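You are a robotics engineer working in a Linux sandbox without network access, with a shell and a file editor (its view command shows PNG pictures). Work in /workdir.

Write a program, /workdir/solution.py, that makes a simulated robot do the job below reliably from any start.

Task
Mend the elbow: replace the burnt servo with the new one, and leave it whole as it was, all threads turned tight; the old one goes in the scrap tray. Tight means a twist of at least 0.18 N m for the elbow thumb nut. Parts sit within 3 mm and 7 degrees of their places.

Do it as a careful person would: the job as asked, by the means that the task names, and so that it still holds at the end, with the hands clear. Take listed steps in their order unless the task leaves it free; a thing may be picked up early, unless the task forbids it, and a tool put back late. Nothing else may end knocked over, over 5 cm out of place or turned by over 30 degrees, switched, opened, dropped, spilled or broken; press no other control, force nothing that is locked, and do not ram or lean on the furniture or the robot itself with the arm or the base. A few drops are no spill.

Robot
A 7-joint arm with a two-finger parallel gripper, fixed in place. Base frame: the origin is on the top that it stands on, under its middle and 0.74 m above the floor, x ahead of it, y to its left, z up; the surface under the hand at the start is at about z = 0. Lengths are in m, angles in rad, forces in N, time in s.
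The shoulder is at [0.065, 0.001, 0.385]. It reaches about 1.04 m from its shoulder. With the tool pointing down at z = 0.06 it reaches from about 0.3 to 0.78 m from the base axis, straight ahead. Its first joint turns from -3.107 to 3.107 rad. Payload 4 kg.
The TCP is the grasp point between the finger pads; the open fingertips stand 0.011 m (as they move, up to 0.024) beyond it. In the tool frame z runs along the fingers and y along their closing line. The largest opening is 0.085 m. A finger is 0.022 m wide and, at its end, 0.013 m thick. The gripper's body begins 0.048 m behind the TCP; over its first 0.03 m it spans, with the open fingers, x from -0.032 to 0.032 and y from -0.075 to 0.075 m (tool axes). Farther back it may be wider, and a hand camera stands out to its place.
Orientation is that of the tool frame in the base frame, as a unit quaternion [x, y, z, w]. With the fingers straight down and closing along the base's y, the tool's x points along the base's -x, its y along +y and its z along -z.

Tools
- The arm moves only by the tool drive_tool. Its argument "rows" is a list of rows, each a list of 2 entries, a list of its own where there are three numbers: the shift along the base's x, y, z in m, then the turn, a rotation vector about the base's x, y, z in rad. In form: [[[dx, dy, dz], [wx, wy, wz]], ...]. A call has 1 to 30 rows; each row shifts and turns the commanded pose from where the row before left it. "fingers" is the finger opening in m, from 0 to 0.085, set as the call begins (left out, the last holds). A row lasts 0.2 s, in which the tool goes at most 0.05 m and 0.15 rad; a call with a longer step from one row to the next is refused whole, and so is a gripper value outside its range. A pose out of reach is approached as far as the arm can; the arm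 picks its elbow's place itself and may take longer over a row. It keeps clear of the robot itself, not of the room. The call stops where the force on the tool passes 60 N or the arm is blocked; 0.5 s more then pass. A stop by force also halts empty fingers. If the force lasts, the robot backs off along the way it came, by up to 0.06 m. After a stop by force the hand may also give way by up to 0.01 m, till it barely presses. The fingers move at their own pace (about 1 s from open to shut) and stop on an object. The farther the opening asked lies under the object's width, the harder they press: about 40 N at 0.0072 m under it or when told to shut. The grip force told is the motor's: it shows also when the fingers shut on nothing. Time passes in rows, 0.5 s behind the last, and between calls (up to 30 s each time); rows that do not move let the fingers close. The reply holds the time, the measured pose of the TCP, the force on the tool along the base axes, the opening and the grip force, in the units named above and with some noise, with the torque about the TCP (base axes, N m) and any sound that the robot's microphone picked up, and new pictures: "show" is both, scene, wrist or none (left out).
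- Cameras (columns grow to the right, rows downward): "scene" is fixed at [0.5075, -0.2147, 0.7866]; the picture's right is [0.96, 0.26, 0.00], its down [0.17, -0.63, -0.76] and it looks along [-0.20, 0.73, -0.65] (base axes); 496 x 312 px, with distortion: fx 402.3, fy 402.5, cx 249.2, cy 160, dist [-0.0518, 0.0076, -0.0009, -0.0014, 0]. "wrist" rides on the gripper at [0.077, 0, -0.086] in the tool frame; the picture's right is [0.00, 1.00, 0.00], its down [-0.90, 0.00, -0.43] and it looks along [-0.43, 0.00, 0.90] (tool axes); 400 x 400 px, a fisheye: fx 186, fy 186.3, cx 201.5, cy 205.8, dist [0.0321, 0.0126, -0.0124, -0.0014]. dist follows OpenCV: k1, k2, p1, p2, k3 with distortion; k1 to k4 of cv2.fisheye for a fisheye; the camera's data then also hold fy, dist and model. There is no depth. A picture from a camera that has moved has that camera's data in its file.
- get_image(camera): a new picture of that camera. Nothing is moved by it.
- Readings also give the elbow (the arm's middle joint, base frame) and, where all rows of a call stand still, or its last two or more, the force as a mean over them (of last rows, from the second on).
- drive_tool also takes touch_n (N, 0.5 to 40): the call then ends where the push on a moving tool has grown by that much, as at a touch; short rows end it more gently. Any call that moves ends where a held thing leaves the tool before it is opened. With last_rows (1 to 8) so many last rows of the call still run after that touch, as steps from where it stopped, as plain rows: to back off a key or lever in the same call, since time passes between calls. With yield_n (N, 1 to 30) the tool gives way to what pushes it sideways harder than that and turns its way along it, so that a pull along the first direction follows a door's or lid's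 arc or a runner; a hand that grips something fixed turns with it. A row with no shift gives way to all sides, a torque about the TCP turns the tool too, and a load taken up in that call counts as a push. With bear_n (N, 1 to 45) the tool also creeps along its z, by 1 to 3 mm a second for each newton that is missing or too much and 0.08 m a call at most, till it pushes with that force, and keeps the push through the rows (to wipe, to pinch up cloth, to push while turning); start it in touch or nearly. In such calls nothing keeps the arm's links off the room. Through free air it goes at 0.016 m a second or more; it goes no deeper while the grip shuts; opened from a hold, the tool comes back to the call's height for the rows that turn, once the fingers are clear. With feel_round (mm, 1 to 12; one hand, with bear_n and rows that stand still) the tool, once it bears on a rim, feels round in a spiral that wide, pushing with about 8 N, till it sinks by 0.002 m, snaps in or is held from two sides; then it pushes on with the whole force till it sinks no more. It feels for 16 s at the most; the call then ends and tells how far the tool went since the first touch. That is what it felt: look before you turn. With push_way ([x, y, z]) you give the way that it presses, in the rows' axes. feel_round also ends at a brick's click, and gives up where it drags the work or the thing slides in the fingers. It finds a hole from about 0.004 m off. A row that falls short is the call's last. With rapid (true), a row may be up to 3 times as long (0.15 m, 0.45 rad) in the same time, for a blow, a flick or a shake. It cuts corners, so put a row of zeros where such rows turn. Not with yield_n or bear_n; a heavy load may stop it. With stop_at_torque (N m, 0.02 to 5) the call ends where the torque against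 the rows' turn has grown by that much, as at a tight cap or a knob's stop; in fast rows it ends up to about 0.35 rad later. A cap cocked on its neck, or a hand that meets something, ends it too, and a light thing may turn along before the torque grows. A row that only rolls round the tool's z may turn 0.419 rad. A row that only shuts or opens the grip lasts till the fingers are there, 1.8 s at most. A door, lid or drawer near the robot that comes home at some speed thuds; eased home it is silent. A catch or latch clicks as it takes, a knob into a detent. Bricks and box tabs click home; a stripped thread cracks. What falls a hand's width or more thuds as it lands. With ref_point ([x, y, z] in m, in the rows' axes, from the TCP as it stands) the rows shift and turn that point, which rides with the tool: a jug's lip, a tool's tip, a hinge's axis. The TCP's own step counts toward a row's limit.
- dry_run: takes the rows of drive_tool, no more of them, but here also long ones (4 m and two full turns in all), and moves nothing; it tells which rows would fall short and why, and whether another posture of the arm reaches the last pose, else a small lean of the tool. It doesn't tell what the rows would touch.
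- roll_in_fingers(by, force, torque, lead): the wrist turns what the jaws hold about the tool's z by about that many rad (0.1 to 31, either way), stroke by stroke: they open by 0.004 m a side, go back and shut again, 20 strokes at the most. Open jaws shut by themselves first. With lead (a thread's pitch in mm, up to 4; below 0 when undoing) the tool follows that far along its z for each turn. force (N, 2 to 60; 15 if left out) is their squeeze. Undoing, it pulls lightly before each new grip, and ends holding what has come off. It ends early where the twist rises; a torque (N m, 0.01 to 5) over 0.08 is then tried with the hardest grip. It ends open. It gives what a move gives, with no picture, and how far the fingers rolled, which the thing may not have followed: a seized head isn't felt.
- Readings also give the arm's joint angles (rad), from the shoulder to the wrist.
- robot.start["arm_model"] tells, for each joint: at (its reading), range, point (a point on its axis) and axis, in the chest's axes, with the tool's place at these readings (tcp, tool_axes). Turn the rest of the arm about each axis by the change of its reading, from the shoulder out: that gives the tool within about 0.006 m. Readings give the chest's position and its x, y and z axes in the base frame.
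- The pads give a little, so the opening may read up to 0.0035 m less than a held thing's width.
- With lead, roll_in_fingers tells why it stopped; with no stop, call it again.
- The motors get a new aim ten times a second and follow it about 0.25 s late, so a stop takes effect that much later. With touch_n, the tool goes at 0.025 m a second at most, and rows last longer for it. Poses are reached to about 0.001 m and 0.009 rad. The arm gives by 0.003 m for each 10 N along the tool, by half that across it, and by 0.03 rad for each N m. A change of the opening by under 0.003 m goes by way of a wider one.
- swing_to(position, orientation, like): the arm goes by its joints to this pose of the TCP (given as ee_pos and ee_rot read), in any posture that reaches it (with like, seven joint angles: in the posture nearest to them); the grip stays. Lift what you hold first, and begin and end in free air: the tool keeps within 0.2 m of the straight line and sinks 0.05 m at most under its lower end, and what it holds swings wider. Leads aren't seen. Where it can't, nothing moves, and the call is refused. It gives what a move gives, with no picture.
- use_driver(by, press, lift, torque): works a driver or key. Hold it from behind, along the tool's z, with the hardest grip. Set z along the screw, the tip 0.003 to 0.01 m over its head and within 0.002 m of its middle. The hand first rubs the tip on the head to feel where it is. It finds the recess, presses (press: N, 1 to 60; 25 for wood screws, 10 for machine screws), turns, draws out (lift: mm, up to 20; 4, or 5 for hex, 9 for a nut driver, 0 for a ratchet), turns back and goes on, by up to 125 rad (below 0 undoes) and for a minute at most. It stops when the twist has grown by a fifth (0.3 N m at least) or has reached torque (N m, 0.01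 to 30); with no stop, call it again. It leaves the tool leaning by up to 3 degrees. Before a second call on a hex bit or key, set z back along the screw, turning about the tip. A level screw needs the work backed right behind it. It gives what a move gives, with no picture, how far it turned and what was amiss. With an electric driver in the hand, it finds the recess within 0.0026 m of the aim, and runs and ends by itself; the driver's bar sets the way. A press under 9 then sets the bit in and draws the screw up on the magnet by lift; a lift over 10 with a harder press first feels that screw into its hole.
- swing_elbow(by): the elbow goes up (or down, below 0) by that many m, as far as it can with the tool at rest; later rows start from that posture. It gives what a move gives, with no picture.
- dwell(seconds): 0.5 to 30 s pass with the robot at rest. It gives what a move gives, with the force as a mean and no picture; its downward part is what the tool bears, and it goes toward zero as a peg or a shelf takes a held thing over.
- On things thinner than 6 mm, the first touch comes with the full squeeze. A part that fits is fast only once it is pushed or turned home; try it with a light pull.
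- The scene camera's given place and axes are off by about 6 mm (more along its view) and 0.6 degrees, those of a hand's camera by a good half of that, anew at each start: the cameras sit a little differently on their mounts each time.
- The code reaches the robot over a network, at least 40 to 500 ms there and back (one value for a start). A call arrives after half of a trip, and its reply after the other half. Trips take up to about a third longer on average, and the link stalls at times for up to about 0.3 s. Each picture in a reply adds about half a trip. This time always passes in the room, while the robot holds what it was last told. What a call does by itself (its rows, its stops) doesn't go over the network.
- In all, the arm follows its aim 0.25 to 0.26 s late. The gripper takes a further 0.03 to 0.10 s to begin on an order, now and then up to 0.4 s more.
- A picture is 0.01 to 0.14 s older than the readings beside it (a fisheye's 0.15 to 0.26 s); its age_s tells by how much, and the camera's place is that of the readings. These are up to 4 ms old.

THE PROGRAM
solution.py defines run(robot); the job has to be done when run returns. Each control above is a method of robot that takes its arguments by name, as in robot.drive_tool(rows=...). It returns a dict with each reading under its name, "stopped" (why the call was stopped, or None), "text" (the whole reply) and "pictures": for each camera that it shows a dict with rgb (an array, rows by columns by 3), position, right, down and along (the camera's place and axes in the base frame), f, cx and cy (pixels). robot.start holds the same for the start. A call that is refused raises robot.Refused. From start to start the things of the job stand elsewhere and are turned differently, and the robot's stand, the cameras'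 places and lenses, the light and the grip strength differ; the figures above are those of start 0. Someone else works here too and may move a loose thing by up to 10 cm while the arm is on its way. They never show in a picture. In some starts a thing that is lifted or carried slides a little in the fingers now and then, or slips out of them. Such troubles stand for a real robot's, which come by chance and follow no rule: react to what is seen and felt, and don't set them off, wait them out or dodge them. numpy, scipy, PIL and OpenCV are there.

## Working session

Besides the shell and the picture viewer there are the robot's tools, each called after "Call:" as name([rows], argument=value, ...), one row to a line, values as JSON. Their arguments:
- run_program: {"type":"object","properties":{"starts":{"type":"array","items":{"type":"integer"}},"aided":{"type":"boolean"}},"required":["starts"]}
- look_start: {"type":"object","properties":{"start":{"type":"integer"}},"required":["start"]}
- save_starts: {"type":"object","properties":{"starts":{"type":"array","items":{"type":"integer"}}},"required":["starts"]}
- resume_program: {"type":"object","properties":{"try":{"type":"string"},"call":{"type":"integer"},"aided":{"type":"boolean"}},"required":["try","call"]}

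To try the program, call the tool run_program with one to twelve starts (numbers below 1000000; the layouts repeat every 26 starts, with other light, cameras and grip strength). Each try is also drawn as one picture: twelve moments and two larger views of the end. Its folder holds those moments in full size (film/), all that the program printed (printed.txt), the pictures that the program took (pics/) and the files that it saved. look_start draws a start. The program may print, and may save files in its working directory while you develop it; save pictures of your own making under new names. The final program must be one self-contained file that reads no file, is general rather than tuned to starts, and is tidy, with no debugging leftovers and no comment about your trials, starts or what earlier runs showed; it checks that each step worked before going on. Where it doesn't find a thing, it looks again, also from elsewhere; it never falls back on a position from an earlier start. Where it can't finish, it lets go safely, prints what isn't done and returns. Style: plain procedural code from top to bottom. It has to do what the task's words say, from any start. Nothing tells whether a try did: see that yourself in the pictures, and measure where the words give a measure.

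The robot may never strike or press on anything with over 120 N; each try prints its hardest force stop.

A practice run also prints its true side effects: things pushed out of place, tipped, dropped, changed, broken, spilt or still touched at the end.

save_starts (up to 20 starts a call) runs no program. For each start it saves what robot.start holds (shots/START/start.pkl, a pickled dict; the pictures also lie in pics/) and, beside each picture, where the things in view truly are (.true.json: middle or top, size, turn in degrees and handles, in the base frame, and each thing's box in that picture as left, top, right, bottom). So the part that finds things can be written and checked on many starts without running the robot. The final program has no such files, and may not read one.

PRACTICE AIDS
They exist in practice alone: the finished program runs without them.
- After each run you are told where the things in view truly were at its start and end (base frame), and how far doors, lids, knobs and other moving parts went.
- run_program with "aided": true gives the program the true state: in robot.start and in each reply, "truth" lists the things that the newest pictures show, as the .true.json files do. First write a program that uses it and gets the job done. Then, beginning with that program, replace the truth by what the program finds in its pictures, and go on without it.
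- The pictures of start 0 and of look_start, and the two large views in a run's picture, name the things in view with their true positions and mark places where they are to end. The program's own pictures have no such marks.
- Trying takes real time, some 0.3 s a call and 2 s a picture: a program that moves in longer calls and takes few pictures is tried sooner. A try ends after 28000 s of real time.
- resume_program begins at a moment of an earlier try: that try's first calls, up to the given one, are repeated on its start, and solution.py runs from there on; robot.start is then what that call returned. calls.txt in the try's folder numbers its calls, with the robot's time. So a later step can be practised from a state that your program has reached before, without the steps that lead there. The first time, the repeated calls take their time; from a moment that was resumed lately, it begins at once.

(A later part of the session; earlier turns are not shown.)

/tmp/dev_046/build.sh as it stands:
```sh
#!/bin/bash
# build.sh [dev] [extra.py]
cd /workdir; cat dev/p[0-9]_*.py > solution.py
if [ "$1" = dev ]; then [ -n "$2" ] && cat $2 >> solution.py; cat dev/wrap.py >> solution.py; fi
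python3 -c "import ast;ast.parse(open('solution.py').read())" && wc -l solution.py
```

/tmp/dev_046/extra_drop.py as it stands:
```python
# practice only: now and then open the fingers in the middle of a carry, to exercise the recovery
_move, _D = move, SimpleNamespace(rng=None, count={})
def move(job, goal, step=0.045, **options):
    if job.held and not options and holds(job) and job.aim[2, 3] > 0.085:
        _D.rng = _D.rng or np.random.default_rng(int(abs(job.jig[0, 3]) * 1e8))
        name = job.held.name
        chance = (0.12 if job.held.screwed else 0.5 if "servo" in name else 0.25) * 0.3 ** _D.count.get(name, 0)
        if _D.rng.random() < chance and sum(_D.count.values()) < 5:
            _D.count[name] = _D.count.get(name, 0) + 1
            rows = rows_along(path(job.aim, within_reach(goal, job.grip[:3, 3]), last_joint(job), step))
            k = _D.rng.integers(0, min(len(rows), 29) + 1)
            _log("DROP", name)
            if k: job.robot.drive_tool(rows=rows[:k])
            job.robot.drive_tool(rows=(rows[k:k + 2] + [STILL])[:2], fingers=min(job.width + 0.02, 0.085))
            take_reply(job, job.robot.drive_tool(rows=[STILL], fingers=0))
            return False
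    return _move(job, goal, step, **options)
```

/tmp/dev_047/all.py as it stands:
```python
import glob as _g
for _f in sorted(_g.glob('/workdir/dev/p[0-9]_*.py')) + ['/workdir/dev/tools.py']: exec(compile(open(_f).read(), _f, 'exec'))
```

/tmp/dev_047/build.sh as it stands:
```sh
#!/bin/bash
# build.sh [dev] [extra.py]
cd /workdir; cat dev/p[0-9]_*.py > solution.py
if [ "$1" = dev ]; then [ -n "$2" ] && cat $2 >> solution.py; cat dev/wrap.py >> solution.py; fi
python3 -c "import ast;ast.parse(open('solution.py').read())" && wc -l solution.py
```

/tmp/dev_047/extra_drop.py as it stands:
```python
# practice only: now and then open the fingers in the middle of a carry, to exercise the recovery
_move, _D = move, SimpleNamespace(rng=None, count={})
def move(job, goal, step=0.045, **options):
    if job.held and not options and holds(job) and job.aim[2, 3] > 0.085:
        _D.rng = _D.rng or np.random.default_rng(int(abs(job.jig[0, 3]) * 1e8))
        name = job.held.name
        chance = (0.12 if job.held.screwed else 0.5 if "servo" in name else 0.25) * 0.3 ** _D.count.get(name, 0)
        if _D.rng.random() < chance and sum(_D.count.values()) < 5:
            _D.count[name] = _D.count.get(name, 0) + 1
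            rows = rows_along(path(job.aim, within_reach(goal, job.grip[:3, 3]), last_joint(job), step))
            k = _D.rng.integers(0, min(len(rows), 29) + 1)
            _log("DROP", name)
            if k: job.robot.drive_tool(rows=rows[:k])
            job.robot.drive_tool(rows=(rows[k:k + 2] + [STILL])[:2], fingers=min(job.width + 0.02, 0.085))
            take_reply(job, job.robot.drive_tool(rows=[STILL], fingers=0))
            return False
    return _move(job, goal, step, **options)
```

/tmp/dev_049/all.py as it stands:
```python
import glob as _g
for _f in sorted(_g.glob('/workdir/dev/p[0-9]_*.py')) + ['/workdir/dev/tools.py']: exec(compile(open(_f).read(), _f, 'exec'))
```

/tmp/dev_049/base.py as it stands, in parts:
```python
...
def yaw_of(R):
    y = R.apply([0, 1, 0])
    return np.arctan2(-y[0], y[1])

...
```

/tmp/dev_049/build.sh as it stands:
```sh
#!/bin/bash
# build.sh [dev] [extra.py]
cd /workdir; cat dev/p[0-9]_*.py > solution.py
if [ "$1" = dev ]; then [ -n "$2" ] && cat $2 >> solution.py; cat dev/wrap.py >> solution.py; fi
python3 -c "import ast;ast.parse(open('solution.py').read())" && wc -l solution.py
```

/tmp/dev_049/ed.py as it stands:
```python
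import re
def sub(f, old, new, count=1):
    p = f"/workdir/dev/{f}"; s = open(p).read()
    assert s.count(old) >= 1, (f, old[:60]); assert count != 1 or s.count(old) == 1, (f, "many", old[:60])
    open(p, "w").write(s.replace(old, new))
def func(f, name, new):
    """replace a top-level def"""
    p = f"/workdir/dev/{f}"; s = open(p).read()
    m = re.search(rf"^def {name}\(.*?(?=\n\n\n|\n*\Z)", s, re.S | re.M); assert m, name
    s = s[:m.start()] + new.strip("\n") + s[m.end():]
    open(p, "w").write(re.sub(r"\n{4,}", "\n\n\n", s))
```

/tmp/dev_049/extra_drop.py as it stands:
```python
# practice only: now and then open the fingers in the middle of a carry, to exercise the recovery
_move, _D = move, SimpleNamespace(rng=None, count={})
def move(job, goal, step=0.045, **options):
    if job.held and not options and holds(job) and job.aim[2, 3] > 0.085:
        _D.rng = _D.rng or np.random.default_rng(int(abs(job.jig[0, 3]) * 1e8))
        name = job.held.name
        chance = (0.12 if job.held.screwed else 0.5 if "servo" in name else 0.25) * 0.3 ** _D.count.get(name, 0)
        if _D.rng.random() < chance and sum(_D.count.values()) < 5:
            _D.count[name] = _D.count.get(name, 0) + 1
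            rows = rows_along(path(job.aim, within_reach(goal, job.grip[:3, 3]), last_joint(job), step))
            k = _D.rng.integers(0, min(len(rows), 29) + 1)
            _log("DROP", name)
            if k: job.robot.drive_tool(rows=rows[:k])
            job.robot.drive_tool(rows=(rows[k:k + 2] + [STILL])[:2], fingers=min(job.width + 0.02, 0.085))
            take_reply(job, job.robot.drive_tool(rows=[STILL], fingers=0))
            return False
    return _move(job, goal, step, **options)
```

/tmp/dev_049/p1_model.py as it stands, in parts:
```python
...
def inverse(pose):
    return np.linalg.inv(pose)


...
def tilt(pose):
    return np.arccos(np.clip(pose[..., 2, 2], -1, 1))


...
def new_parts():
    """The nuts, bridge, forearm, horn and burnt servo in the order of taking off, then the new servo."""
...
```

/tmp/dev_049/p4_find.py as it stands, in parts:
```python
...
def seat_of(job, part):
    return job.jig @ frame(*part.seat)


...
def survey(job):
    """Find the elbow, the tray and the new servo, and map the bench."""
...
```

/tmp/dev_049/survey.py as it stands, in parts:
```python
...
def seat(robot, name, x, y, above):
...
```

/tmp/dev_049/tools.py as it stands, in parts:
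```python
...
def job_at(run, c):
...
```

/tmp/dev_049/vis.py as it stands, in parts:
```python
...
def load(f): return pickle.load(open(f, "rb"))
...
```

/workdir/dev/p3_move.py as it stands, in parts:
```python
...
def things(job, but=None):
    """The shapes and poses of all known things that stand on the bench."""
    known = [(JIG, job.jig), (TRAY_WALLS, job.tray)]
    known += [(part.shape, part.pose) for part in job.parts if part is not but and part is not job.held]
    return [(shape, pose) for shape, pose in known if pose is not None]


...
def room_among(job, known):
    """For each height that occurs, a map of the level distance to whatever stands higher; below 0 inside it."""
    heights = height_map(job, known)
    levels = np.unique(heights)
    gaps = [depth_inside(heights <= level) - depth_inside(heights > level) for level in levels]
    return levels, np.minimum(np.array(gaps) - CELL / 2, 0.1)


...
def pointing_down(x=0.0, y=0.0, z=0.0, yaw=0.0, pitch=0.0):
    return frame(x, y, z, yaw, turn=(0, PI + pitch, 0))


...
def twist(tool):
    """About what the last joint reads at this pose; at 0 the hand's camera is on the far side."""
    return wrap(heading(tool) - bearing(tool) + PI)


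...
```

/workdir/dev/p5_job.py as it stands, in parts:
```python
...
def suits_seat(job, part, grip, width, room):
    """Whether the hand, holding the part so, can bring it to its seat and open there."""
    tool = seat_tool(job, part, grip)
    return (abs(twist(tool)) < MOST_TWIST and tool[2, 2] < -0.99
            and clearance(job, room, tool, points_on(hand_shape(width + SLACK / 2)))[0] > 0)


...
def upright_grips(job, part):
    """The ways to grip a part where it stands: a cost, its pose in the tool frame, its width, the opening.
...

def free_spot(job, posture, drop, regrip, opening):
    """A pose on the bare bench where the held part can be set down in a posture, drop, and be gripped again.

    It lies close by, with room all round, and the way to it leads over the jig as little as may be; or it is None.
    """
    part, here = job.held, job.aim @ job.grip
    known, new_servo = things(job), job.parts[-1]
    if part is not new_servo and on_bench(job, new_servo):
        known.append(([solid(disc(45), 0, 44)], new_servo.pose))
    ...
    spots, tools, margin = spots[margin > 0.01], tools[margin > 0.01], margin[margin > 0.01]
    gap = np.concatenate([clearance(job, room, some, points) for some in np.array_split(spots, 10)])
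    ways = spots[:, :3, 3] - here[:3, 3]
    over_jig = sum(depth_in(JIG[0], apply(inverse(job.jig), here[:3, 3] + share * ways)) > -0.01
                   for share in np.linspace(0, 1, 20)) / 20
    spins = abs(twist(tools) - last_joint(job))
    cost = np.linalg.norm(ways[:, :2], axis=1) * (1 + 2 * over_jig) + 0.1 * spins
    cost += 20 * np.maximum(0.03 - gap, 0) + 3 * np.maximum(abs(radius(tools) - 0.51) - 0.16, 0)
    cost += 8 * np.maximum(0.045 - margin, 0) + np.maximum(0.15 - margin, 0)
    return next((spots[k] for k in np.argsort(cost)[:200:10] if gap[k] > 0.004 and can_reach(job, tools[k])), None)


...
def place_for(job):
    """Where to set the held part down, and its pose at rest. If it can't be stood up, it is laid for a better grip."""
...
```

```bash
cd /workdir; sed -n 335,392p runs/055_start193/log.txt | cut -c1-200 | grep -v "drive 1 {'show" | head -60
```

```text
  > grasp new servo
    #243 t870 drive 1 {'fingers': 0.0414} (356.8 38.6 98.5 y-83.6 t15.3) F [0.6, 0.5, 0.2] w41.2 g0 q1 0.92 q7 1.44 el 0.48  mean force: [0.09, 0.08, 0.01]
    #244 t871 drive 2  (357.1 38.2 146.4 y-83.4 t15.3) F [-1.3, -1.1, -0.4] w41.2 g0 q1 0.92 q7 1.44 el 0.50  
    #245 t878 drive 30  (-126.7 102.8 146.5 y73.7 t0.4) F [-0.1, 0.2, -0.2] w41.2 g0 q1 1.83 q7 -1.74 el 0.73  
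    #246 t879 swing 0 {'by': 0.3} (-126.3 103.1 146.7 y73.9 t0.4) F [0.7, 0.5, 0.5] w41.2 g0 q1 1.61 q7 -2.05 el 0.74  out of reach, approached as far as the arm can: row 1
    #247 t882 drive 3 {'touch_n': 4} (-129.5 102.1 100.7 y73.9 t0.5) F [-0.3, 1.0, 0.2] w41.2 g0 q1 1.55 q7 -2.00 el 0.71  
    < confirm new servo True (-130.2 100.9 -0.0 y-105.2 t0.1) TRUE (-129.6 100.2 -0.3 y-104.6 t0.1) tilt 0 shares [0.83]
    #249 t886 drive 15 {'touch_n': 4} (-130.1 101.4 40.9 y75.0 t0.1) F [-0.2, -0.8, -0.7] w41.2 g0 q1 1.45 q7 -1.92 el 0.66  
    < confirm new servo True (-129.8 101.0 -0.0 y-105.4 t0.1) TRUE (-129.6 100.2 -0.3 y-104.6 t0.1) tilt 0 shares [0.83]
    < confirm new servo True (-129.9 101.1 -0.0 y-105.0 t0.1) TRUE (-129.6 100.2 -0.3 y-104.6 t0.1) tilt 0 shares [0.82]
    #251 t889 drive 1 {'fingers': 0} (-130.1 101.4 41.3 y75.0 t0.1) F [-0.3, -0.6, 0.2] w24.7 g40 q1 1.45 q7 -1.92 el 0.66  mean force: [0.05, 0.1, 0.13]
    #252 t890 drive 1 {'fingers': 0.0212} (-130.1 101.4 41.3 y75.0 t0.1) F [0.9, 0.3, -0.6] w24.7 g14 q1 1.45 q7 -1.92 el 0.66  mean force: [-0.22, 0.12, 0.02]
  < grasp True grip [ 0.1  0.9 41.4] [ 0.2 -0.1] (-130.9 101.4 -0.1 y-105.4 t0.1)  shares [0.82] 0.81
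  > insert new servo
  < insert False (-130.9 101.4 -0.1 y-105.4 t0.1)
  > put_down new servo
    < free_spot new servo (210.0 80.0 0.0 y-105.6 t0.0)
    #255 t896 drive 7 {'touch_n': 15} (-130.7 102.7 59.1 y75.0 t0.0) F [-0.9, 0.3, -0.5] w24.7 g14 q1 1.48 q7 -1.93 el 0.68  
    #256 t897 drive 2  (-130.0 103.2 141.2 y75.0 t0.1) F [-0.3, -0.5, -0.9] w24.7 g14 q1 1.61 q7 -2.04 el 0.73  
    #257 t900 drive 8  (212.5 80.9 142.0 y75.0 t0.1) F [-0.2, 0.5, -0.6] w24.7 g14 q1 1.18 q7 -1.94 el 0.57  
    #258 t901 drive 1  (210.9 79.7 106.7 y75.0 t0.5) F [0.0, -0.6, 0.0] w24.7 g14 q1 1.18 q7 -1.94 el 0.55  
    #259 t903 drive 3 {'touch_n': 4} (209.3 79.9 66.4 y74.9 t0.4) F [-0.2, -0.3, -0.9] w24.7 g14 q1 1.18 q7 -1.93 el 0.53  
    < watch True grip [ 0.   0.9 41.6] [ 0.4 -0.1] (208.1 79.6 25.0 y-105.4 t0.2) TRUE (208.6 78.7 25.1 y-104.6 t0.1) tilt 0 shares [0.73] 0.65
    #261 t908 drive 19 {'touch_n': 2.5} (210.4 80.1 41.8 y74.9 t0.4) F [-0.2, 0.9, -0.5] w24.7 g14 q1 1.18 q7 -1.93 el 0.51 STOP stopped in row 15: the force on the tool changed by as much as was ask 
    #262 t910 drive 1 {'fingers': 0.0414} (209.7 79.3 42.0 y74.9 t0.4) F [0.2, -0.1, 0.0] w41.9 g0 q1 1.18 q7 -1.93 el 0.52  mean force: [0.11, -0.07, -0.08]
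    #263 t911 drive 5  (209.7 80.7 93.4 y74.9 t0.4) F [0.0, 0.4, -0.1] w41.9 g0 q1 1.18 q7 -1.94 el 0.55  
    < confirm new servo True (209.1 79.6 0.0 y-105.3 t0.0) TRUE (210.0 78.6 0.1 y-105.6 t0.1) tilt 0 shares [0.9]
  > grasp new servo
    #266 t914 drive 1 {'fingers': 0.062} (209.7 80.7 93.0 y74.9 t0.4) F [0.0, 0.4, -0.1] w61.9 g0 q1 1.18 q7 -1.94 el 0.55  mean force: [-0.22, 0.29, -0.13]
    #267 t915 drive 1  (209.7 80.9 102.0 y74.9 t0.4) F [1.0, -0.7, 0.1] w61.9 g0 q1 1.19 q7 -1.94 el 0.55  
    #268 t918 drive 13  (208.5 79.5 101.6 y164.9 t0.2) F [-1.0, 0.4, -0.1] w61.9 g0 q1 1.06 q7 -0.53 el 0.56  
    < confirm new servo True (209.1 79.6 -0.0 y-105.7 t0.0) TRUE (210.0 78.6 0.1 y-105.6 t0.1) tilt 0 shares [0.81]
    #270 t923 drive 15 {'touch_n': 4} (208.1 78.8 40.8 y164.2 t0.2) F [0.7, 0.6, -0.3] w61.9 g0 q1 1.06 q7 -0.54 el 0.52  
    < confirm new servo True (209.0 79.7 -0.0 y-105.7 t0.0) TRUE (210.0 78.6 0.1 y-105.6 t0.1) tilt 0 shares [0.9]
    < confirm new servo True (209.1 79.7 -0.0 y-105.7 t0.0) TRUE (210.0 78.6 0.1 y-105.6 t0.1) tilt 0 shares [0.86]
    #272 t927 drive 1 {'fingers': 0} (208.3 78.8 41.3 y164.2 t0.2) F [0.3, -0.3, 0.0] w44.7 g40 q1 1.06 q7 -0.54 el 0.52  mean force: [-0.22, 0.1, 0.05]
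    #273 t928 drive 1 {'fingers': 0.0412} (208.3 78.8 41.2 y164.2 t0.2) F [-0.1, -0.1, 0.2] w45.3 g14 q1 1.06 q7 -0.54 el 0.52  mean force: [0.17, -0.11, 0.21]
  < grasp True grip [ 0.2 -0.4 41.2] [0.3 0.2] (208.6 78.9 -0.0 y-106.3 t0.3)  shares [0.86] 0.8
  > insert new servo
    #275 t931 drive 7 {'touch_n': 15} (208.5 78.4 60.0 y164.1 t0.2) F [0.9, -0.7, -0.7] w45.3 g14 q1 1.06 q7 -0.54 el 0.53  
    #276 t932 drive 2  (206.5 80.6 137.4 y164.2 t0.2) F [-0.7, -0.2, -0.6] w45.3 g14 q1 1.06 q7 -0.55 el 0.58  
    #277 t936 drive 15  (60.0 -2.4 139.4 y-89.6 t0.5) F [-0.6, 0.2, 0.5] w45.0 g13 q1 0.69 q7 0.99 el 0.67  
    #278 t937 drive 1  (59.4 -2.0 119.6 y-89.6 t0.4) F [0.2, 0.4, -0.6] w45.0 g14 q1 0.70 q7 0.97 el 0.66  
    #279 t938 drive 2  (-11.4 0.1 120.3 y-89.6 t0.6) F [-0.3, 0.2, -0.7] w45.0 g14 q1 0.73 q7 0.87 el 0.69  
    #280 t940 drive 2 {'touch_n': 4} (-11.3 -0.6 88.8 y-89.6 t0.4) F [-0.3, 0.4, -0.8] w45.0 g14 q1 0.76 q7 0.84 el 0.67  
    < watch False grip [ 1.5 -0.5 46.2] [ 2.9 -0.1] (-11.5 1.4 43.2 y0.3 t2.5) TRUE (-11.5 0.7 42.0 y0.4 t0.1) tilt 2 shares [0.3] 0.69
  < insert False (-11.5 1.4 43.2 y0.3 t2.5)
  > put_down new servo
    < free_spot new servo (210.0 60.0 -0.0 y-44.6 t0.0)
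```

```bash
cd /workdir; grep -h "watch False" runs/055*/log.txt | cut -c1-210; echo; grep -h "watch False" runs/053*/log.txt runs/04[67]*/log.txt | cut -c1-210; python3 dev/odd.py 055 170 2>&1 | grep -v start193 | tail -30 | cut -c1-200
```

```text
    < watch False grip [-0.8  3.4 26.7] [0.6 0.1] (59.6 -139.3 26.5 y-93.6 t0.2) TRUE (58.8 -136.0 26.3 y-89.6 t0.1) tilt 0 shares [0.14] 0.28
    < watch False grip [ 1.5 -0.5 46.2] [ 2.9 -0.1] (-11.5 1.4 43.2 y0.3 t2.5) TRUE (-11.5 0.7 42.0 y0.4 t0.1) tilt 2 shares [0.3] 0.69
    < watch False grip [-1.2  1.  25.2] [ 0.3 -0.1] (0.1 0.5 77.3 y6.9 t0.3) TRUE (1.2 0.9 77.0 y1.4 t0.1) tilt 0 shares [0.77] 0.8
    < watch False grip [ 0.1  0.8 26.3] [ 0.1 -0.3] (0.4 -0.5 78.4 y6.8 t0.0) TRUE (1.2 -0.6 79.0 y0.4 t0.1) tilt 0 shares [0.73] 0.76
    < watch False grip [ 0.   1.  26.2] [ 0.1 -0.3] (74.4 110.7 25.5 y1.0 t0.0) TRUE (75.4 110.2 25.9 y0.4 t0.1) tilt 0 shares [0.78] 0.81
    < watch False grip [-0.1 -0.7 27.3] [-0.   0.1] (-0.5 0.3 76.5 y6.2 t0.2) TRUE (-0.2 0.8 79.0 y-173.6 t0.1) tilt 0 shares [0.64] 0.75
    < watch False grip [70.3  0.2 27.8] [ 2.2 -0.2] (254.1 -119.9 21.8 y172.5 t2.1) TRUE (255.3 -120.1 22.5 y173.4 t0.1) tilt 3 shares [0.85] 0.88
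    < watch False grip [ 0.7  0.9 32. ] [-1.9 -0.1] (-71.9 -119.6 16.2 y84.4 t1.6) TRUE (-72.5 -120.0 16.6 y-95.6 t0.0) tilt 1 shares [0.28] 0.96
    < watch False grip [ 0.3 -1.1 49.1] [0.5 0.3] (181.1 199.9 19.2 y-60.7 t0.4) TRUE (180.9 198.8 19.9 y-60.6 t0.0) tilt 1 shares [0.44] 0.72
    < watch False grip [ 0.1  1.4 44.7] [ 0.2 -0.4] (-10.3 -1.2 43.3 y0.2 t0.2) TRUE (-11.2 -2.1 42.1 y0.4 t0.0) tilt 1 shares [0.65] 0.72
    < watch False grip [ 1.5  1.1 24.4] [-0.1 -0.3] (-0.4 -0.8 77.4 y6.9 t0.3) TRUE (-2.1 -1.3 77.1 y7.4 t0.0) tilt 0 shares [0.75] 0.79
    < watch False grip [-1.6 -0.4 29. ] [-0.8  0.1] (122.0 -134.1 19.4 y120.5 t0.3) TRUE (121.4 -132.5 20.4 y-67.7 t0.1) tilt 1 shares [0.4] 0.88
    < watch False grip [-2.3 -0.1 29.2] [ 2.1 -0.3] (48.1 -0.2 88.3 y-0.1 t2.0) TRUE (50.0 0.1 87.0 y0.5 t0.0) tilt 3 shares [0.73] 0.77
    < watch False grip [-0.8 -0.8 28.8] [ 2.8 -0. ] (59.5 -139.5 21.6 y-0.5 t2.7) TRUE (60.3 -140.3 21.1 y-0.3 t0.1) tilt 2 shares [0.88] 0.87

    < watch False grip [-1.  -0.  44.8] [ 0.1 -0.1] (-13.3 0.9 45.8 y0.4 t0.3) TRUE (-13.3 -0.9 46.0 y1.0 t0.1) tilt 1 shares [0.72] 0.8
    < watch False grip [ 0.7 -0.5 23.5] [24.5  0.6] (0.9 -0.3 78.2 y-7.1 t25.4) TRUE (1.5 0.1 78.0 y1.0 t0.1) tilt 0 shares [0.63] 0.81
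    < watch False grip [ 0.4 -0.7 29.8] [-0.5  0.1] (0.8 0.8 111.6 y0.3 t0.3) TRUE (1.5 0.1 112.0 y1.0 t0.1) tilt 0 shares [0.84] 0.86
    < watch False grip [-3.5  0.4 42.1] [-0.2  0.5] (-11.2 -1.8 47.1 y-0.6 t0.7) TRUE (-11.5 0.1 49.1 y0.3 t0.1) tilt 1 shares [0.44] 0.67
    < watch False grip [ 1.   0.1 24.3] [ 0.3 -0.1] (-0.2 -0.7 79.0 y-5.9 t0.6) TRUE (-0.4 1.1 78.1 y0.3 t0.1) tilt 0 shares [0.84] 0.83
    < watch False grip [ 0.2 -0.7 25.8] [ 0.2 -0. ] (-1.1 -0.3 78.5 y6.2 t0.2) TRUE (-1.7 -1.3 79.1 y0.7 t0.1) tilt 0 shares [0.76] 0.75
    < watch False grip [ 9.9 -0.3 35.4] [-1.1  0.2] (-12.4 -10.5 54.8 y-0.1 t1.8) TRUE (-12.8 -0.9 45.1 y0.2 t0.1) tilt 0 shares [0.43] 0.7
    < watch False grip [-2.2 -0.7 25.8] [-0.3  0.1] (-103.3 -132.8 23.9 y120.6 t0.1) TRUE (-103.8 -130.8 24.6 y-61.5 t0.0) tilt 1 shares [0.71] 0.9
    < watch False grip [ 1.4  0.8 29.4] [-0.5 -0.1] (165.0 189.3 21.6 y44.2 t0.5) TRUE (164.1 190.5 19.9 y44.5 t0.0) tilt 1 shares [0.77] 0.87
    < watch False grip [ 3.1 -0.3 24.9] [-0.9  0. ] (-0.8 47.6 117.1 y-68.6 t0.7) TRUE (0.2 49.6 116.5 y108.1 t0.1) tilt 0 shares [0.6] 0.81
    < watch False grip [-1.7 -0.3 29.2] [-0.6  0.2] (107.5 -132.6 23.5 y120.0 t0.7) TRUE (107.5 -131.6 24.5 y-80.7 t0.0) tilt 0 shares [0.68] 0.87
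    < watch False grip [ 0.8  0.1 30.4] [-0.4  0.1] (224.3 -68.5 19.1 y0.0 t0.7) TRUE (224.2 -68.0 19.0 y0.3 t0.0) tilt 1 shares [0.85] 0.87
    < watch False grip [-0.6 -0.2 22.9] [-0.  0.] (-1.0 0.7 79.5 y-13.6 t0.3) TRUE (-0.8 0.2 79.0 y165.6 t0.1) tilt 0 shares [0.48] 0.6
    < watch False grip [-0.2 -0.4 22.2] [25.1  0.4] (-0.4 -0.7 80.7 y6.3 t26.2) TRUE (-0.1 0.9 78.0 y-179.4 t0.1) tilt 0 shares [0.53] 0.75
    #236 < insert True (51.1 -0.0 70.8 y-0.2 t0.1)
> check_tray burnt servo
    #324 > find_tray
===== 055_start317
> take_off horn
     #120 t630 drive 1  (-81.5 2.2 110.7 y89.3 t0.3) F [0.6, 0.3, -0.8] w24.3 g0 q1 -1.31 q7 -0.60 el 0.69 STOP stopped in row 1: the held thing left the tool; the commanded p
    #120 > note_loss horn
    #122 > find horn
    #135 < find horn None (-74.8 -2.1 21.0 y178.0 t0.1) TRUE (-75.8 -2.8 22.0 y-2.4 t0.1) tilt 0 shares [0.84, 0.81, 0.87, 0.86, 0.39, 0.38, 0.41, 0.44, 0.37, 0.38, 0.38, 0.38, 0.
> scrap burnt servo
    #178 < confirm burnt servo False (363.6 58.6 4.0 y11.5 t0.1) TRUE (351.4 56.2 4.2 y12.6 t0.1) tilt 0 shares [0.35]
> put_on new servo
    #186 < confirm new servo False (-223.0 46.2 0.0 y28.1 t0.1) TRUE (-291.0 88.9 -0.4 y23.6 t0.1) tilt 0 shares [0.03]
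    #187 > find new servo
    #200 < find new servo None (-289.5 90.3 -1.0 y22.8 t0.1) TRUE (-291.0 88.9 -0.4 y23.6 t0.1) tilt 0 shares [0.69, 0.69, 0.7, 0.69, 0.4, 0.41, 0.39, 0.4, 0.46, 0.46, 0.44, 0.43,
    #200 < grasp False grip [ 0.  0. 42.] [-0.  0.] (-220.0 56.1 113.4 y156.9 t0.1)  shares [0.69] 0.7
> put_on horn
    #237 < insert False (-142.0 -18.8 41.5 y-70.8 t0.6)
    #237 > put_down horn
     #257 t860 drive 1 {'touch_n': 4} (-255.9 -19.4 68.2 y151.6 t0.6) F [0.3, 0.5, 0.2] w27.5 g0 q1 -2.62 q7 2.34 el 0.47 STOP stopped in row 1: the held thing left the tool; 
    #257 > note_loss horn
    #259 > find horn
    #272 < find horn None (-212.4 -17.1 -1.0 y91.0 t0.1) TRUE (-213.5 -17.7 -0.1 y90.6 t0.1) tilt 0 shares [0.87, 0.88, 0.88, 0.87, 0.42, 0.4, 0.51, 0.51, 0.3, 0.37, 0.4, 0.43, 0.
> put_on back nut
    #410 < insert True (-1.6 48.9 101.4 y-9.8 t0.3)
> check_tray burnt servo
    #417 > find_tray
===== 055_start318
> check_tray burnt servo
    #310 > find_tray
```

```bash
cd /workdir; cat > /tmp/e4.py <<'EOF'
exec(open('/workdir/dev/ed.py').read())
sub('p5_job.py', '''def free_spot(job, posture, drop, regrip, opening):''', '''def twist_needed(job, part, poses):
    """How far the wrist has to turn, at the least, to take a part that stands at these poses to its seat."""
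    hands = [pointing_down(yaw=yaw) for yaw, width in part.grips if width == part.grips[0][1]]
    twists = [np.maximum(abs(twist(poses @ hand)), abs(twist(seat_of(job, part) @ hand))) for hand in hands]
    return np.min(twists, 0) * (tilt(poses) < 0.1)


def free_spot(job, posture, drop, regrip, opening):''')
sub('p5_job.py', '''    cost += 8 * np.maximum(0.045 - margin, 0) + np.maximum(0.15 - margin, 0)
''', '''    cost += 8 * np.maximum(0.045 - margin, 0) + np.maximum(0.15 - margin, 0)
    cost += 3 * np.maximum(twist_needed(job, part, spots @ drop) - 2.4, 0)
''')
EOF
python3 /tmp/e4.py; dev/build.sh; cat > /tmp/tw.py <<'EOF'
exec(open('/workdir/dev/all.py').read())
job = job_at('055_start193', 359)[0]; job.robot = SimpleNamespace(dry_run=lambda rows: {"text": ""})
spot, rest = place_for(job); r = inverse(job.jig) @ rest; part = job.held
print(r[:3, 3], np.degrees(yaw_of(r)), twist_needed(job, part, rest[None]))
part.pose, job.held = rest, None
for c, g, w, o in sorted(upright_grips(job, part), key=lambda o: o[0])[:3]: print(round(c, 2), suits_seat(job, part, g, w, room_among(job, things(job, but=part))))
# seat twists over all layouts
for run in sorted(glob.glob('runs/04[67]*') + glob.glob('runs/055*')):
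    job = SimpleNamespace(**load(f"{run}/survey.pkl")); job.parts = new_parts()
    print(run[-9:], [np.round([twist(seat_of(job, p) @ pointing_down(yaw=y)) for y, w in p.grips[:2]], 1).tolist() for p in job.parts[2:4] + job.parts[-1:]], end=' | ')
EOF
python3 /tmp/tw.py
```

```text
1767 solution.py
[ 0.255 -0.1   -0.   ] 132.81252008435382 [2.31700299]
0.25 True
0.55 True
0.56 True
start1001 [[-1.8, 1.4], [2.9, -0.2], [-1.8, 1.3]] | start1023 [[-1.1, 2.0], [-2.7, 0.4], [-1.1, 2.0]] | _start207 [[-1.8, 1.3], [2.9, -0.2], [-1.8, 1.3]] | _start215 [[-1.1, 2.0], [-2.7, 0.4], [-1.1, 2.0]] | _start217 [[-1.1, 2.0], [-2.7, 0.4], [-1.1, 2.0]] | _start218 [[-1.0, 2.2], [-2.6, 0.5], [-1.0, 2.2]] | _start219 [[-1.8, 1.3], [2.9, -0.2], [-1.8, 1.3]] | _start220 [[-1.1, 2.0], [-2.7, 0.4], [-1.1, 2.0]] | _start221 [[-1.8, 1.4], [2.9, -0.2], [-1.8, 1.3]] | _start222 [[1.6, -1.6], [0.0, -3.1], [1.6, -1.6]] | _start223 [[-1.0, 2.2], [-2.6, 0.5], [-1.0, 2.2]] | _start224 [[-1.6, 1.6], [-3.1, 0.0], [-1.6, 1.6]] | _start225 [[-1.0, 2.1], [-2.7, 0.5], [-1.0, 2.1]] | _start226 [[1.6, -1.6], [0.0, -3.1], [1.6, -1.6]] | _start227 [[-1.1, 2.1], [-2.7, 0.4], [-1.1, 2.1]] | _start228 [[-1.2, 1.9], [-2.8, 0.3], [-1.2, 1.9]] | _start229 [[-1.8, 1.3], [2.9, -0.2], [-1.8, 1.3]] | _start230 [[-1.2, 1.9], [-2.8, 0.3], [-1.2, 1.9]] | _start231 [[-1.3, 1.8], [-2.9, 0.2], [-1.3, 1.8]] | _start232 [[-1.6, 1.6], [-3.1, 0.0], [-1.6, 1.6]] | _start234 [[-1.8, 1.3], [2.9, -0.2], [-1.8, 1.3]] | _start235 [[-1.1, 2.0], [-2.7, 0.4], [-1.1, 2.0]] | _start236 [[-1.0, 2.2], [-2.6, 0.6], [-0.9, 2.2]] | _start237 [[-1.2, 1.9], [-2.8, 0.3], [-1.2, 1.9]] | _start193 [[-1.8, 1.3], [2.9, -0.2], [-1.8, 1.3]] | _start198 [[-1.6, 1.6], [3.1, -0.0], [-1.6, 1.6]] | _start219 [[-1.8, 1.3], [2.9, -0.2], [-1.8, 1.3]] | _start232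 [[-1.6, 1.6], [-3.1, 0.0], [-1.6, 1.6]] | _start235 [[-1.1, 2.0], [-2.7, 0.4], [-1.1, 2.0]] | _start302 [[-1.6, 1.6], [-3.1, 0.0], [-1.6, 1.6]] | _start303 [[-1.0, 2.1], [-2.7, 0.5], [-1.0, 2.1]] | _start310 [[-1.6, 1.6], [-3.1, 0.0], [-1.6, 1.6]] | _start312 [[-1.8, 1.3], [2.9, -0.2], [-1.8, 1.3]] | _start314 [[-1.0, 2.2], [-2.6, 0.5], [-1.0, 2.2]] | _start317 [[-1.0, 2.2], [-2.6, 0.5], [-1.0, 2.2]] | _start318 [[-1.2, 1.9], [-2.8, 0.3], [-1.2, 1.9]] | 
```

```bash
cd /workdir; rm -rf /tmp/dev_055; cp -r dev /tmp/dev_055; dev/build.sh dev dev/extra_drop.py
```

```text
1858 solution.py
```

Call:
run_program(starts=[320,321,322,323,324,325,326,327], aided=true)

```text
start 320: the program ran to its end; ended at 2369 s after 779 calls; force stops 0; side effects: none; picture: runs/056_start320/film.png
truly, at the start (base frame, m): new servo middle [0.014, -0.288, 0.022], turned 33.0 degrees; servo horn middle [0.3, -0.365, 0.069], turned -45.0 degrees; forearm link middle [0.346, -0.411, 0.083], turned -45.0 degrees; bearing bridge middle [0.3, -0.365, 0.089], turned -45.0 degrees; elbow thumb nut middle [0.264, -0.4, 0.102], turned -45.0 degrees; elbow thumb nut middle [0.335, -0.33, 0.102], turned -45.0 degrees; burnt servo middle [0.292, -0.357, 0.044], turned -45.0 degrees; scrap top [0.532, -0.577, 0.004], turned -31.0 degrees; elbow leaflet middle [0.422, -0.14, 0.133], turned -64.0 degrees
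truly, at the end (base frame, m): new servo middle [0.292, -0.358, 0.044], turned -45.0 degrees; servo horn middle [0.345, -0.418, 0.022], turned -54.0 degrees; forearm link middle [0.353, -0.586, 0.012], turned -45.0 degrees; bearing bridge middle [0.59, -0.413, 0.005], turned -45.0 degrees; elbow thumb nut middle [0.168, -0.433, 0.008], turned -165.0 degrees; elbow thumb nut middle [0.398, -0.338, 0.008], turned -79.0 degrees; burnt servo middle [0.54, -0.573, 0.016], turned -122.0 degrees; scrap top [0.532, -0.577, 0.004], turned -31.0 degrees; elbow leaflet middle [0.422, -0.14, 0.133], turned -64.0 degrees; scrap tray middle [0.532, -0.577, 0.018], turned -31.0 degrees
Going over it once more, as the back nut is out of the hand's reach.
Stopped, as the horn doesn't go onto its seat. Not done: fit the horn; fit the forearm; fit the bridge; fit the back nut; fit the front nut.
calls 779 cpu 200

start 321: the program ran to its end; ended at 3170 s after 527 calls; force stops 0; side effects: none; picture: runs/056_start321/film.png
truly, at the start (base frame, m): new servo middle [0.326, 0.039, 0.022], turned -101.0 degrees; forearm link middle [0.552, 0.204, 0.083], turned 45.0 degrees; bearing bridge middle [0.506, 0.158, 0.089], turned 45.0 degrees; elbow thumb nut middle [0.542, 0.123, 0.102], turned 45.0 degrees; elbow thumb nut middle [0.471, 0.194, 0.102], turned 45.0 degrees; burnt servo middle [0.499, 0.151, 0.044], turned 45.0 degrees; scrap top [0.67, 0.441, 0.004], turned 25.0 degrees; elbow leaflet middle [0.303, 0.338, 0.133], turned 43.0 degrees
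truly, at the end (base frame, m): new servo middle [0.499, 0.15, 0.044], turned 45.0 degrees; forearm link middle [0.552, 0.204, 0.083], turned 45.0 degrees; bearing bridge middle [0.506, 0.158, 0.089], turned 45.0 degrees; elbow thumb nut middle [0.542, 0.123, 0.102], turned 117.0 degrees; elbow thumb nut middle [0.471, 0.194, 0.102], turned 28.0 degrees; burnt servo middle [0.666, 0.439, 0.026], turned -154.0 degrees; scrap top [0.67, 0.441, 0.004], turned 25.0 degrees; scrap tray middle [0.67, 0.441, 0.018], turned 25.0 degrees; output flange middle [0.867, 0.42, 0.029], turned 58.0 degrees; elbow leaflet middle [0.303, 0.338, 0.133], turned 43.0 degrees; orange filament spool middle [0.57, 0.745, 0.033], turned 62.0 degrees
Done: the new servo is in, both nuts are tight, and the burnt servo is in the tray.
calls 527 cpu 97

start 322: the program ran to its end; ended at 2721 s after 953 calls; force stops 0; side effects: el nut0 on the floor; picture: runs/056_start322/film.png
truly, at the start (base frame, m): new servo middle [0.017, -0.323, 0.022], turned -116.0 degrees; forearm link middle [0.204, -0.552, 0.083], turned -45.0 degrees; bearing bridge middle [0.158, -0.506, 0.089], turned -45.0 degrees; elbow thumb nut middle [0.123, -0.542, 0.102], turned -45.0 degrees; elbow thumb nut middle [0.194, -0.471, 0.102], turned -45.0 degrees; burnt servo middle [0.151, -0.499, 0.044], turned -45.0 degrees; scrap top [0.482, -0.686, 0.004], turned -86.0 degrees; elbow leaflet middle [0.351, -0.306, 0.133], turned -61.0 degrees
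truly, at the end (base frame, m): new servo middle [0.151, -0.499, 0.044], turned -45.0 degrees; servo horn middle [0.024, -0.555, 0.01], turned 135.0 degrees; forearm link middle [0.328, -0.656, 0.012], turned 45.0 degrees; bearing bridge middle [0.005, -0.31, 0.005], turned 86.0 degrees; elbow thumb nut middle [0.109, -0.641, 0.008], turned 43.0 degrees; burnt servo middle [0.446, -0.672, 0.027], turned 163.0 degrees; scrap top [0.481, -0.686, 0.004], turned -86.0 degrees; elbow leaflet middle [0.351, -0.306, 0.133], turned -61.0 degrees
Going over it once more, as the front nut is nowhere to be seen.
Stopped, as the front nut is nowhere to be seen. Not done: fit the horn; fit the forearm; fit the bridge; fit the back nut; fit the front nut.
calls 953 cpu 375

start 323: the program ran to its end; ended at 2242 s after 671 calls; force stops 0; side effects: none; picture: runs/056_start323/film.png
truly, at the start (base frame, m): new servo middle [0.13, 0.351, 0.022], turned -60.0 degrees; forearm link middle [0.34, 0.416, 0.083], turned 45.0 degrees; bearing bridge middle [0.294, 0.371, 0.089], turned 45.0 degrees; elbow thumb nut middle [0.33, 0.335, 0.102], turned 45.0 degrees; elbow thumb nut middle [0.259, 0.406, 0.102], turned 45.0 degrees; burnt servo middle [0.286, 0.363, 0.044], turned 45.0 degrees; scrap top [0.536, 0.666, 0.004], turned 51.0 degrees
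truly, at the end (base frame, m): new servo middle [0.287, 0.363, 0.044], turned 45.0 degrees; forearm link middle [0.34, 0.417, 0.083], turned 45.0 degrees; bearing bridge middle [0.294, 0.371, 0.089], turned 45.0 degrees; elbow thumb nut middle [0.33, 0.335, 0.102], turned -171.0 degrees; elbow thumb nut middle [0.259, 0.406, 0.102], turned 74.0 degrees; burnt servo middle [0.54, 0.666, 0.016], turned -131.0 degrees; scrap top [0.539, 0.669, 0.004], turned 54.0 degrees; scrap tray middle [0.539, 0.669, 0.018], turned 54.0 degrees; output flange middle [0.655, 0.632, 0.029], turned 58.0 degrees
Done: the new servo is in, both nuts are tight, and the burnt servo is in the tray.
calls 671 cpu 193

start 324: the program ran to its end; ended at 1710 s after 501 calls; force stops 0; side effects: el nut0 on the floor; picture: runs/056_start324/film.png
truly, at the start (base frame, m): new servo middle [0.346, -0.05, 0.022], turned -78.0 degrees; forearm link middle [0.552, 0.204, 0.083], turned 45.0 degrees; bearing bridge middle [0.506, 0.158, 0.089], turned 45.0 degrees; elbow thumb nut middle [0.542, 0.123, 0.102], turned 45.0 degrees; elbow thumb nut middle [0.471, 0.194, 0.102], turned 45.0 degrees; burnt servo middle [0.499, 0.151, 0.044], turned 45.0 degrees; scrap top [0.69, 0.424, 0.004], turned 25.0 degrees
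truly, at the end (base frame, m): 
Going over it once more, as row 1 steps farther than a row can; nothing moved.
Stopped, as row 1 steps farther than a row can; nothing moved. Not done: put the burnt servo in the scrap tray; fit the new servo; fit the horn; fit the forearm; fit the bridge; fit the back nut; fit the front nut.
calls 499 cpu 218

start 325: the program ran to its end; ended at 1825 s after 480 calls; force stops 0; side effects: none; picture: runs/056_start325/film.png
truly, at the start (base frame, m): new servo middle [0.026, 0.32, 0.022], turned 135.0 degrees; forearm link middle [0.34, 0.416, 0.083], turned 45.0 degrees; bearing bridge middle [0.294, 0.371, 0.089], turned 45.0 degrees; elbow thumb nut middle [0.33, 0.335, 0.102], turned 45.0 degrees; elbow thumb nut middle [0.259, 0.406, 0.102], turned 45.0 degrees; burnt servo middle [0.286, 0.363, 0.044], turned 45.0 degrees; scrap top [0.317, 0.639, 0.004], turned 15.0 degrees
truly, at the end (base frame, m): new servo middle [0.287, 0.362, 0.044], turned 45.0 degrees; forearm link middle [0.341, 0.417, 0.083], turned 45.0 degrees; bearing bridge middle [0.295, 0.371, 0.089], turned 45.0 degrees; elbow thumb nut middle [0.33, 0.335, 0.102], turned -169.0 degrees; elbow thumb nut middle [0.259, 0.406, 0.102], turned -25.0 degrees; burnt servo middle [0.315, 0.638, 0.016], turned 16.0 degrees; scrap top [0.317, 0.639, 0.004], turned 15.0 degrees; scrap tray middle [0.317, 0.639, 0.018], turned 15.0 degrees; elbow leaflet middle [0.06, 0.671, 0.133], turned 47.0 degrees; orange filament spool middle [0.358, 0.957, 0.033], turned 62.0 degrees; output flange middle [0.655, 0.632, 0.029], turned 58.0 degrees
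Done: the new servo is in, both nuts are tight, and the burnt servo is in the tray.
calls 480 cpu 123

start 326: the program ran to its end; ended at 1556 s after 449 calls; force stops 0; side effects: none; picture: runs/056_start326/film.png
truly, at the start (base frame, m): new servo middle [0.735, 0.12, 0.022], turned -76.0 degrees; servo horn middle [0.78, -0.004, 0.069], turned 180.0 degrees; forearm link middle [0.715, -0.004, 0.083], turned 180.0 degrees; bearing bridge middle [0.78, -0.004, 0.089], turned 180.0 degrees; elbow thumb nut middle [0.78, 0.046, 0.102], turned 180.0 degrees; elbow thumb nut middle [0.78, -0.054, 0.102], turned 180.0 degrees; burnt servo middle [0.791, -0.004, 0.044], turned 180.0 degrees; scrap top [0.464, -0.112, 0.004], turned 172.0 degrees; scrap tray middle [0.464, -0.112, 0.018], turned 172.0 degrees; output flange middle [0.34, 0.066, 0.029], turned -167.0 degrees; elbow leaflet middle [0.806, -0.299, 0.133], turned 167.0 degrees; orange filament spool middle [0.32, -0.374, 0.033], turned -163.0 degrees
truly, at the end (base frame, m): new servo middle [0.791, -0.004, 0.044], turned -180.0 degrees; servo horn middle [0.78, -0.004, 0.069], turned -180.0 degrees; forearm link middle [0.715, -0.004, 0.083], turned -179.0 degrees; bearing bridge middle [0.78, -0.003, 0.089], turned 180.0 degrees; elbow thumb nut middle [0.78, 0.046, 0.102], turned -76.0 degrees; elbow thumb nut middle [0.78, -0.054, 0.102], turned -74.0 degrees; burnt servo middle [0.434, -0.107, 0.026], turned 175.0 degrees; scrap top [0.464, -0.112, 0.004], turned 172.0 degrees; scrap tray middle [0.464, -0.112, 0.018], turned 172.0 degrees; output flange middle [0.34, 0.066, 0.029], turned -167.0 degrees; orange filament spool middle [0.32, -0.374, 0.033],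 turned -163.0 degrees
Done: the new servo is in, both nuts are tight, and the burnt servo is in the tray.
calls 449 cpu 84

start 327: the program ran to its end; ended at 1443 s after 366 calls; force stops 0; side effects: none; picture: runs/056_start327/film.png
truly, at the start (base frame, m): new servo middle [0.035, -0.258, 0.022], turned -22.0 degrees; forearm link middle [0.485, -0.246, 0.083], turned 0.0 degrees; bearing bridge middle [0.42, -0.246, 0.089], turned 0.0 degrees; elbow thumb nut middle [0.42, -0.296, 0.102], turned 0.0 degrees; elbow thumb nut middle [0.42, -0.196, 0.102], turned 0.0 degrees; burnt servo middle [0.409, -0.246, 0.044], turned 0.0 degrees; scrap top [0.785, -0.149, 0.004], turned 16.0 degrees; elbow leaflet middle [0.397, 0.064, 0.133], turned -1.0 degrees; scrap tray middle [0.785, -0.149, 0.018], turned 16.0 degrees; orange filament spool middle [0.88, 0.124, 0.033], turned 17.0 degrees
truly, at the end (base frame, m): new servo middle [0.409, -0.245, 0.044], turned 0.0 degrees; forearm link middle [0.486, -0.245, 0.083], turned 0.0 degrees; bearing bridge middle [0.421, -0.246, 0.089], turned 0.0 degrees; elbow thumb nut middle [0.42, -0.296, 0.102], turned 86.0 degrees; elbow thumb nut middle [0.42, -0.196, 0.102], turned 158.0 degrees; burnt servo middle [0.784, -0.151, 0.027], turned 94.0 degrees; scrap top [0.785, -0.149, 0.004], turned 16.0 degrees; scrap tray middle [0.785, -0.149, 0.018], turned 16.0 degrees; output flange middle [0.86, -0.316, 0.029], turned 13.0 degrees; orange filament spool middle [0.88, 0.124, 0.033], turned 17.0 degrees; elbow leaflet middle [0.397, 0.064, 0.133], turned -1.0 degrees
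Done: the new servo is in, both nuts are tight, and the burnt servo is in the tray.
calls 366 cpu 64
```

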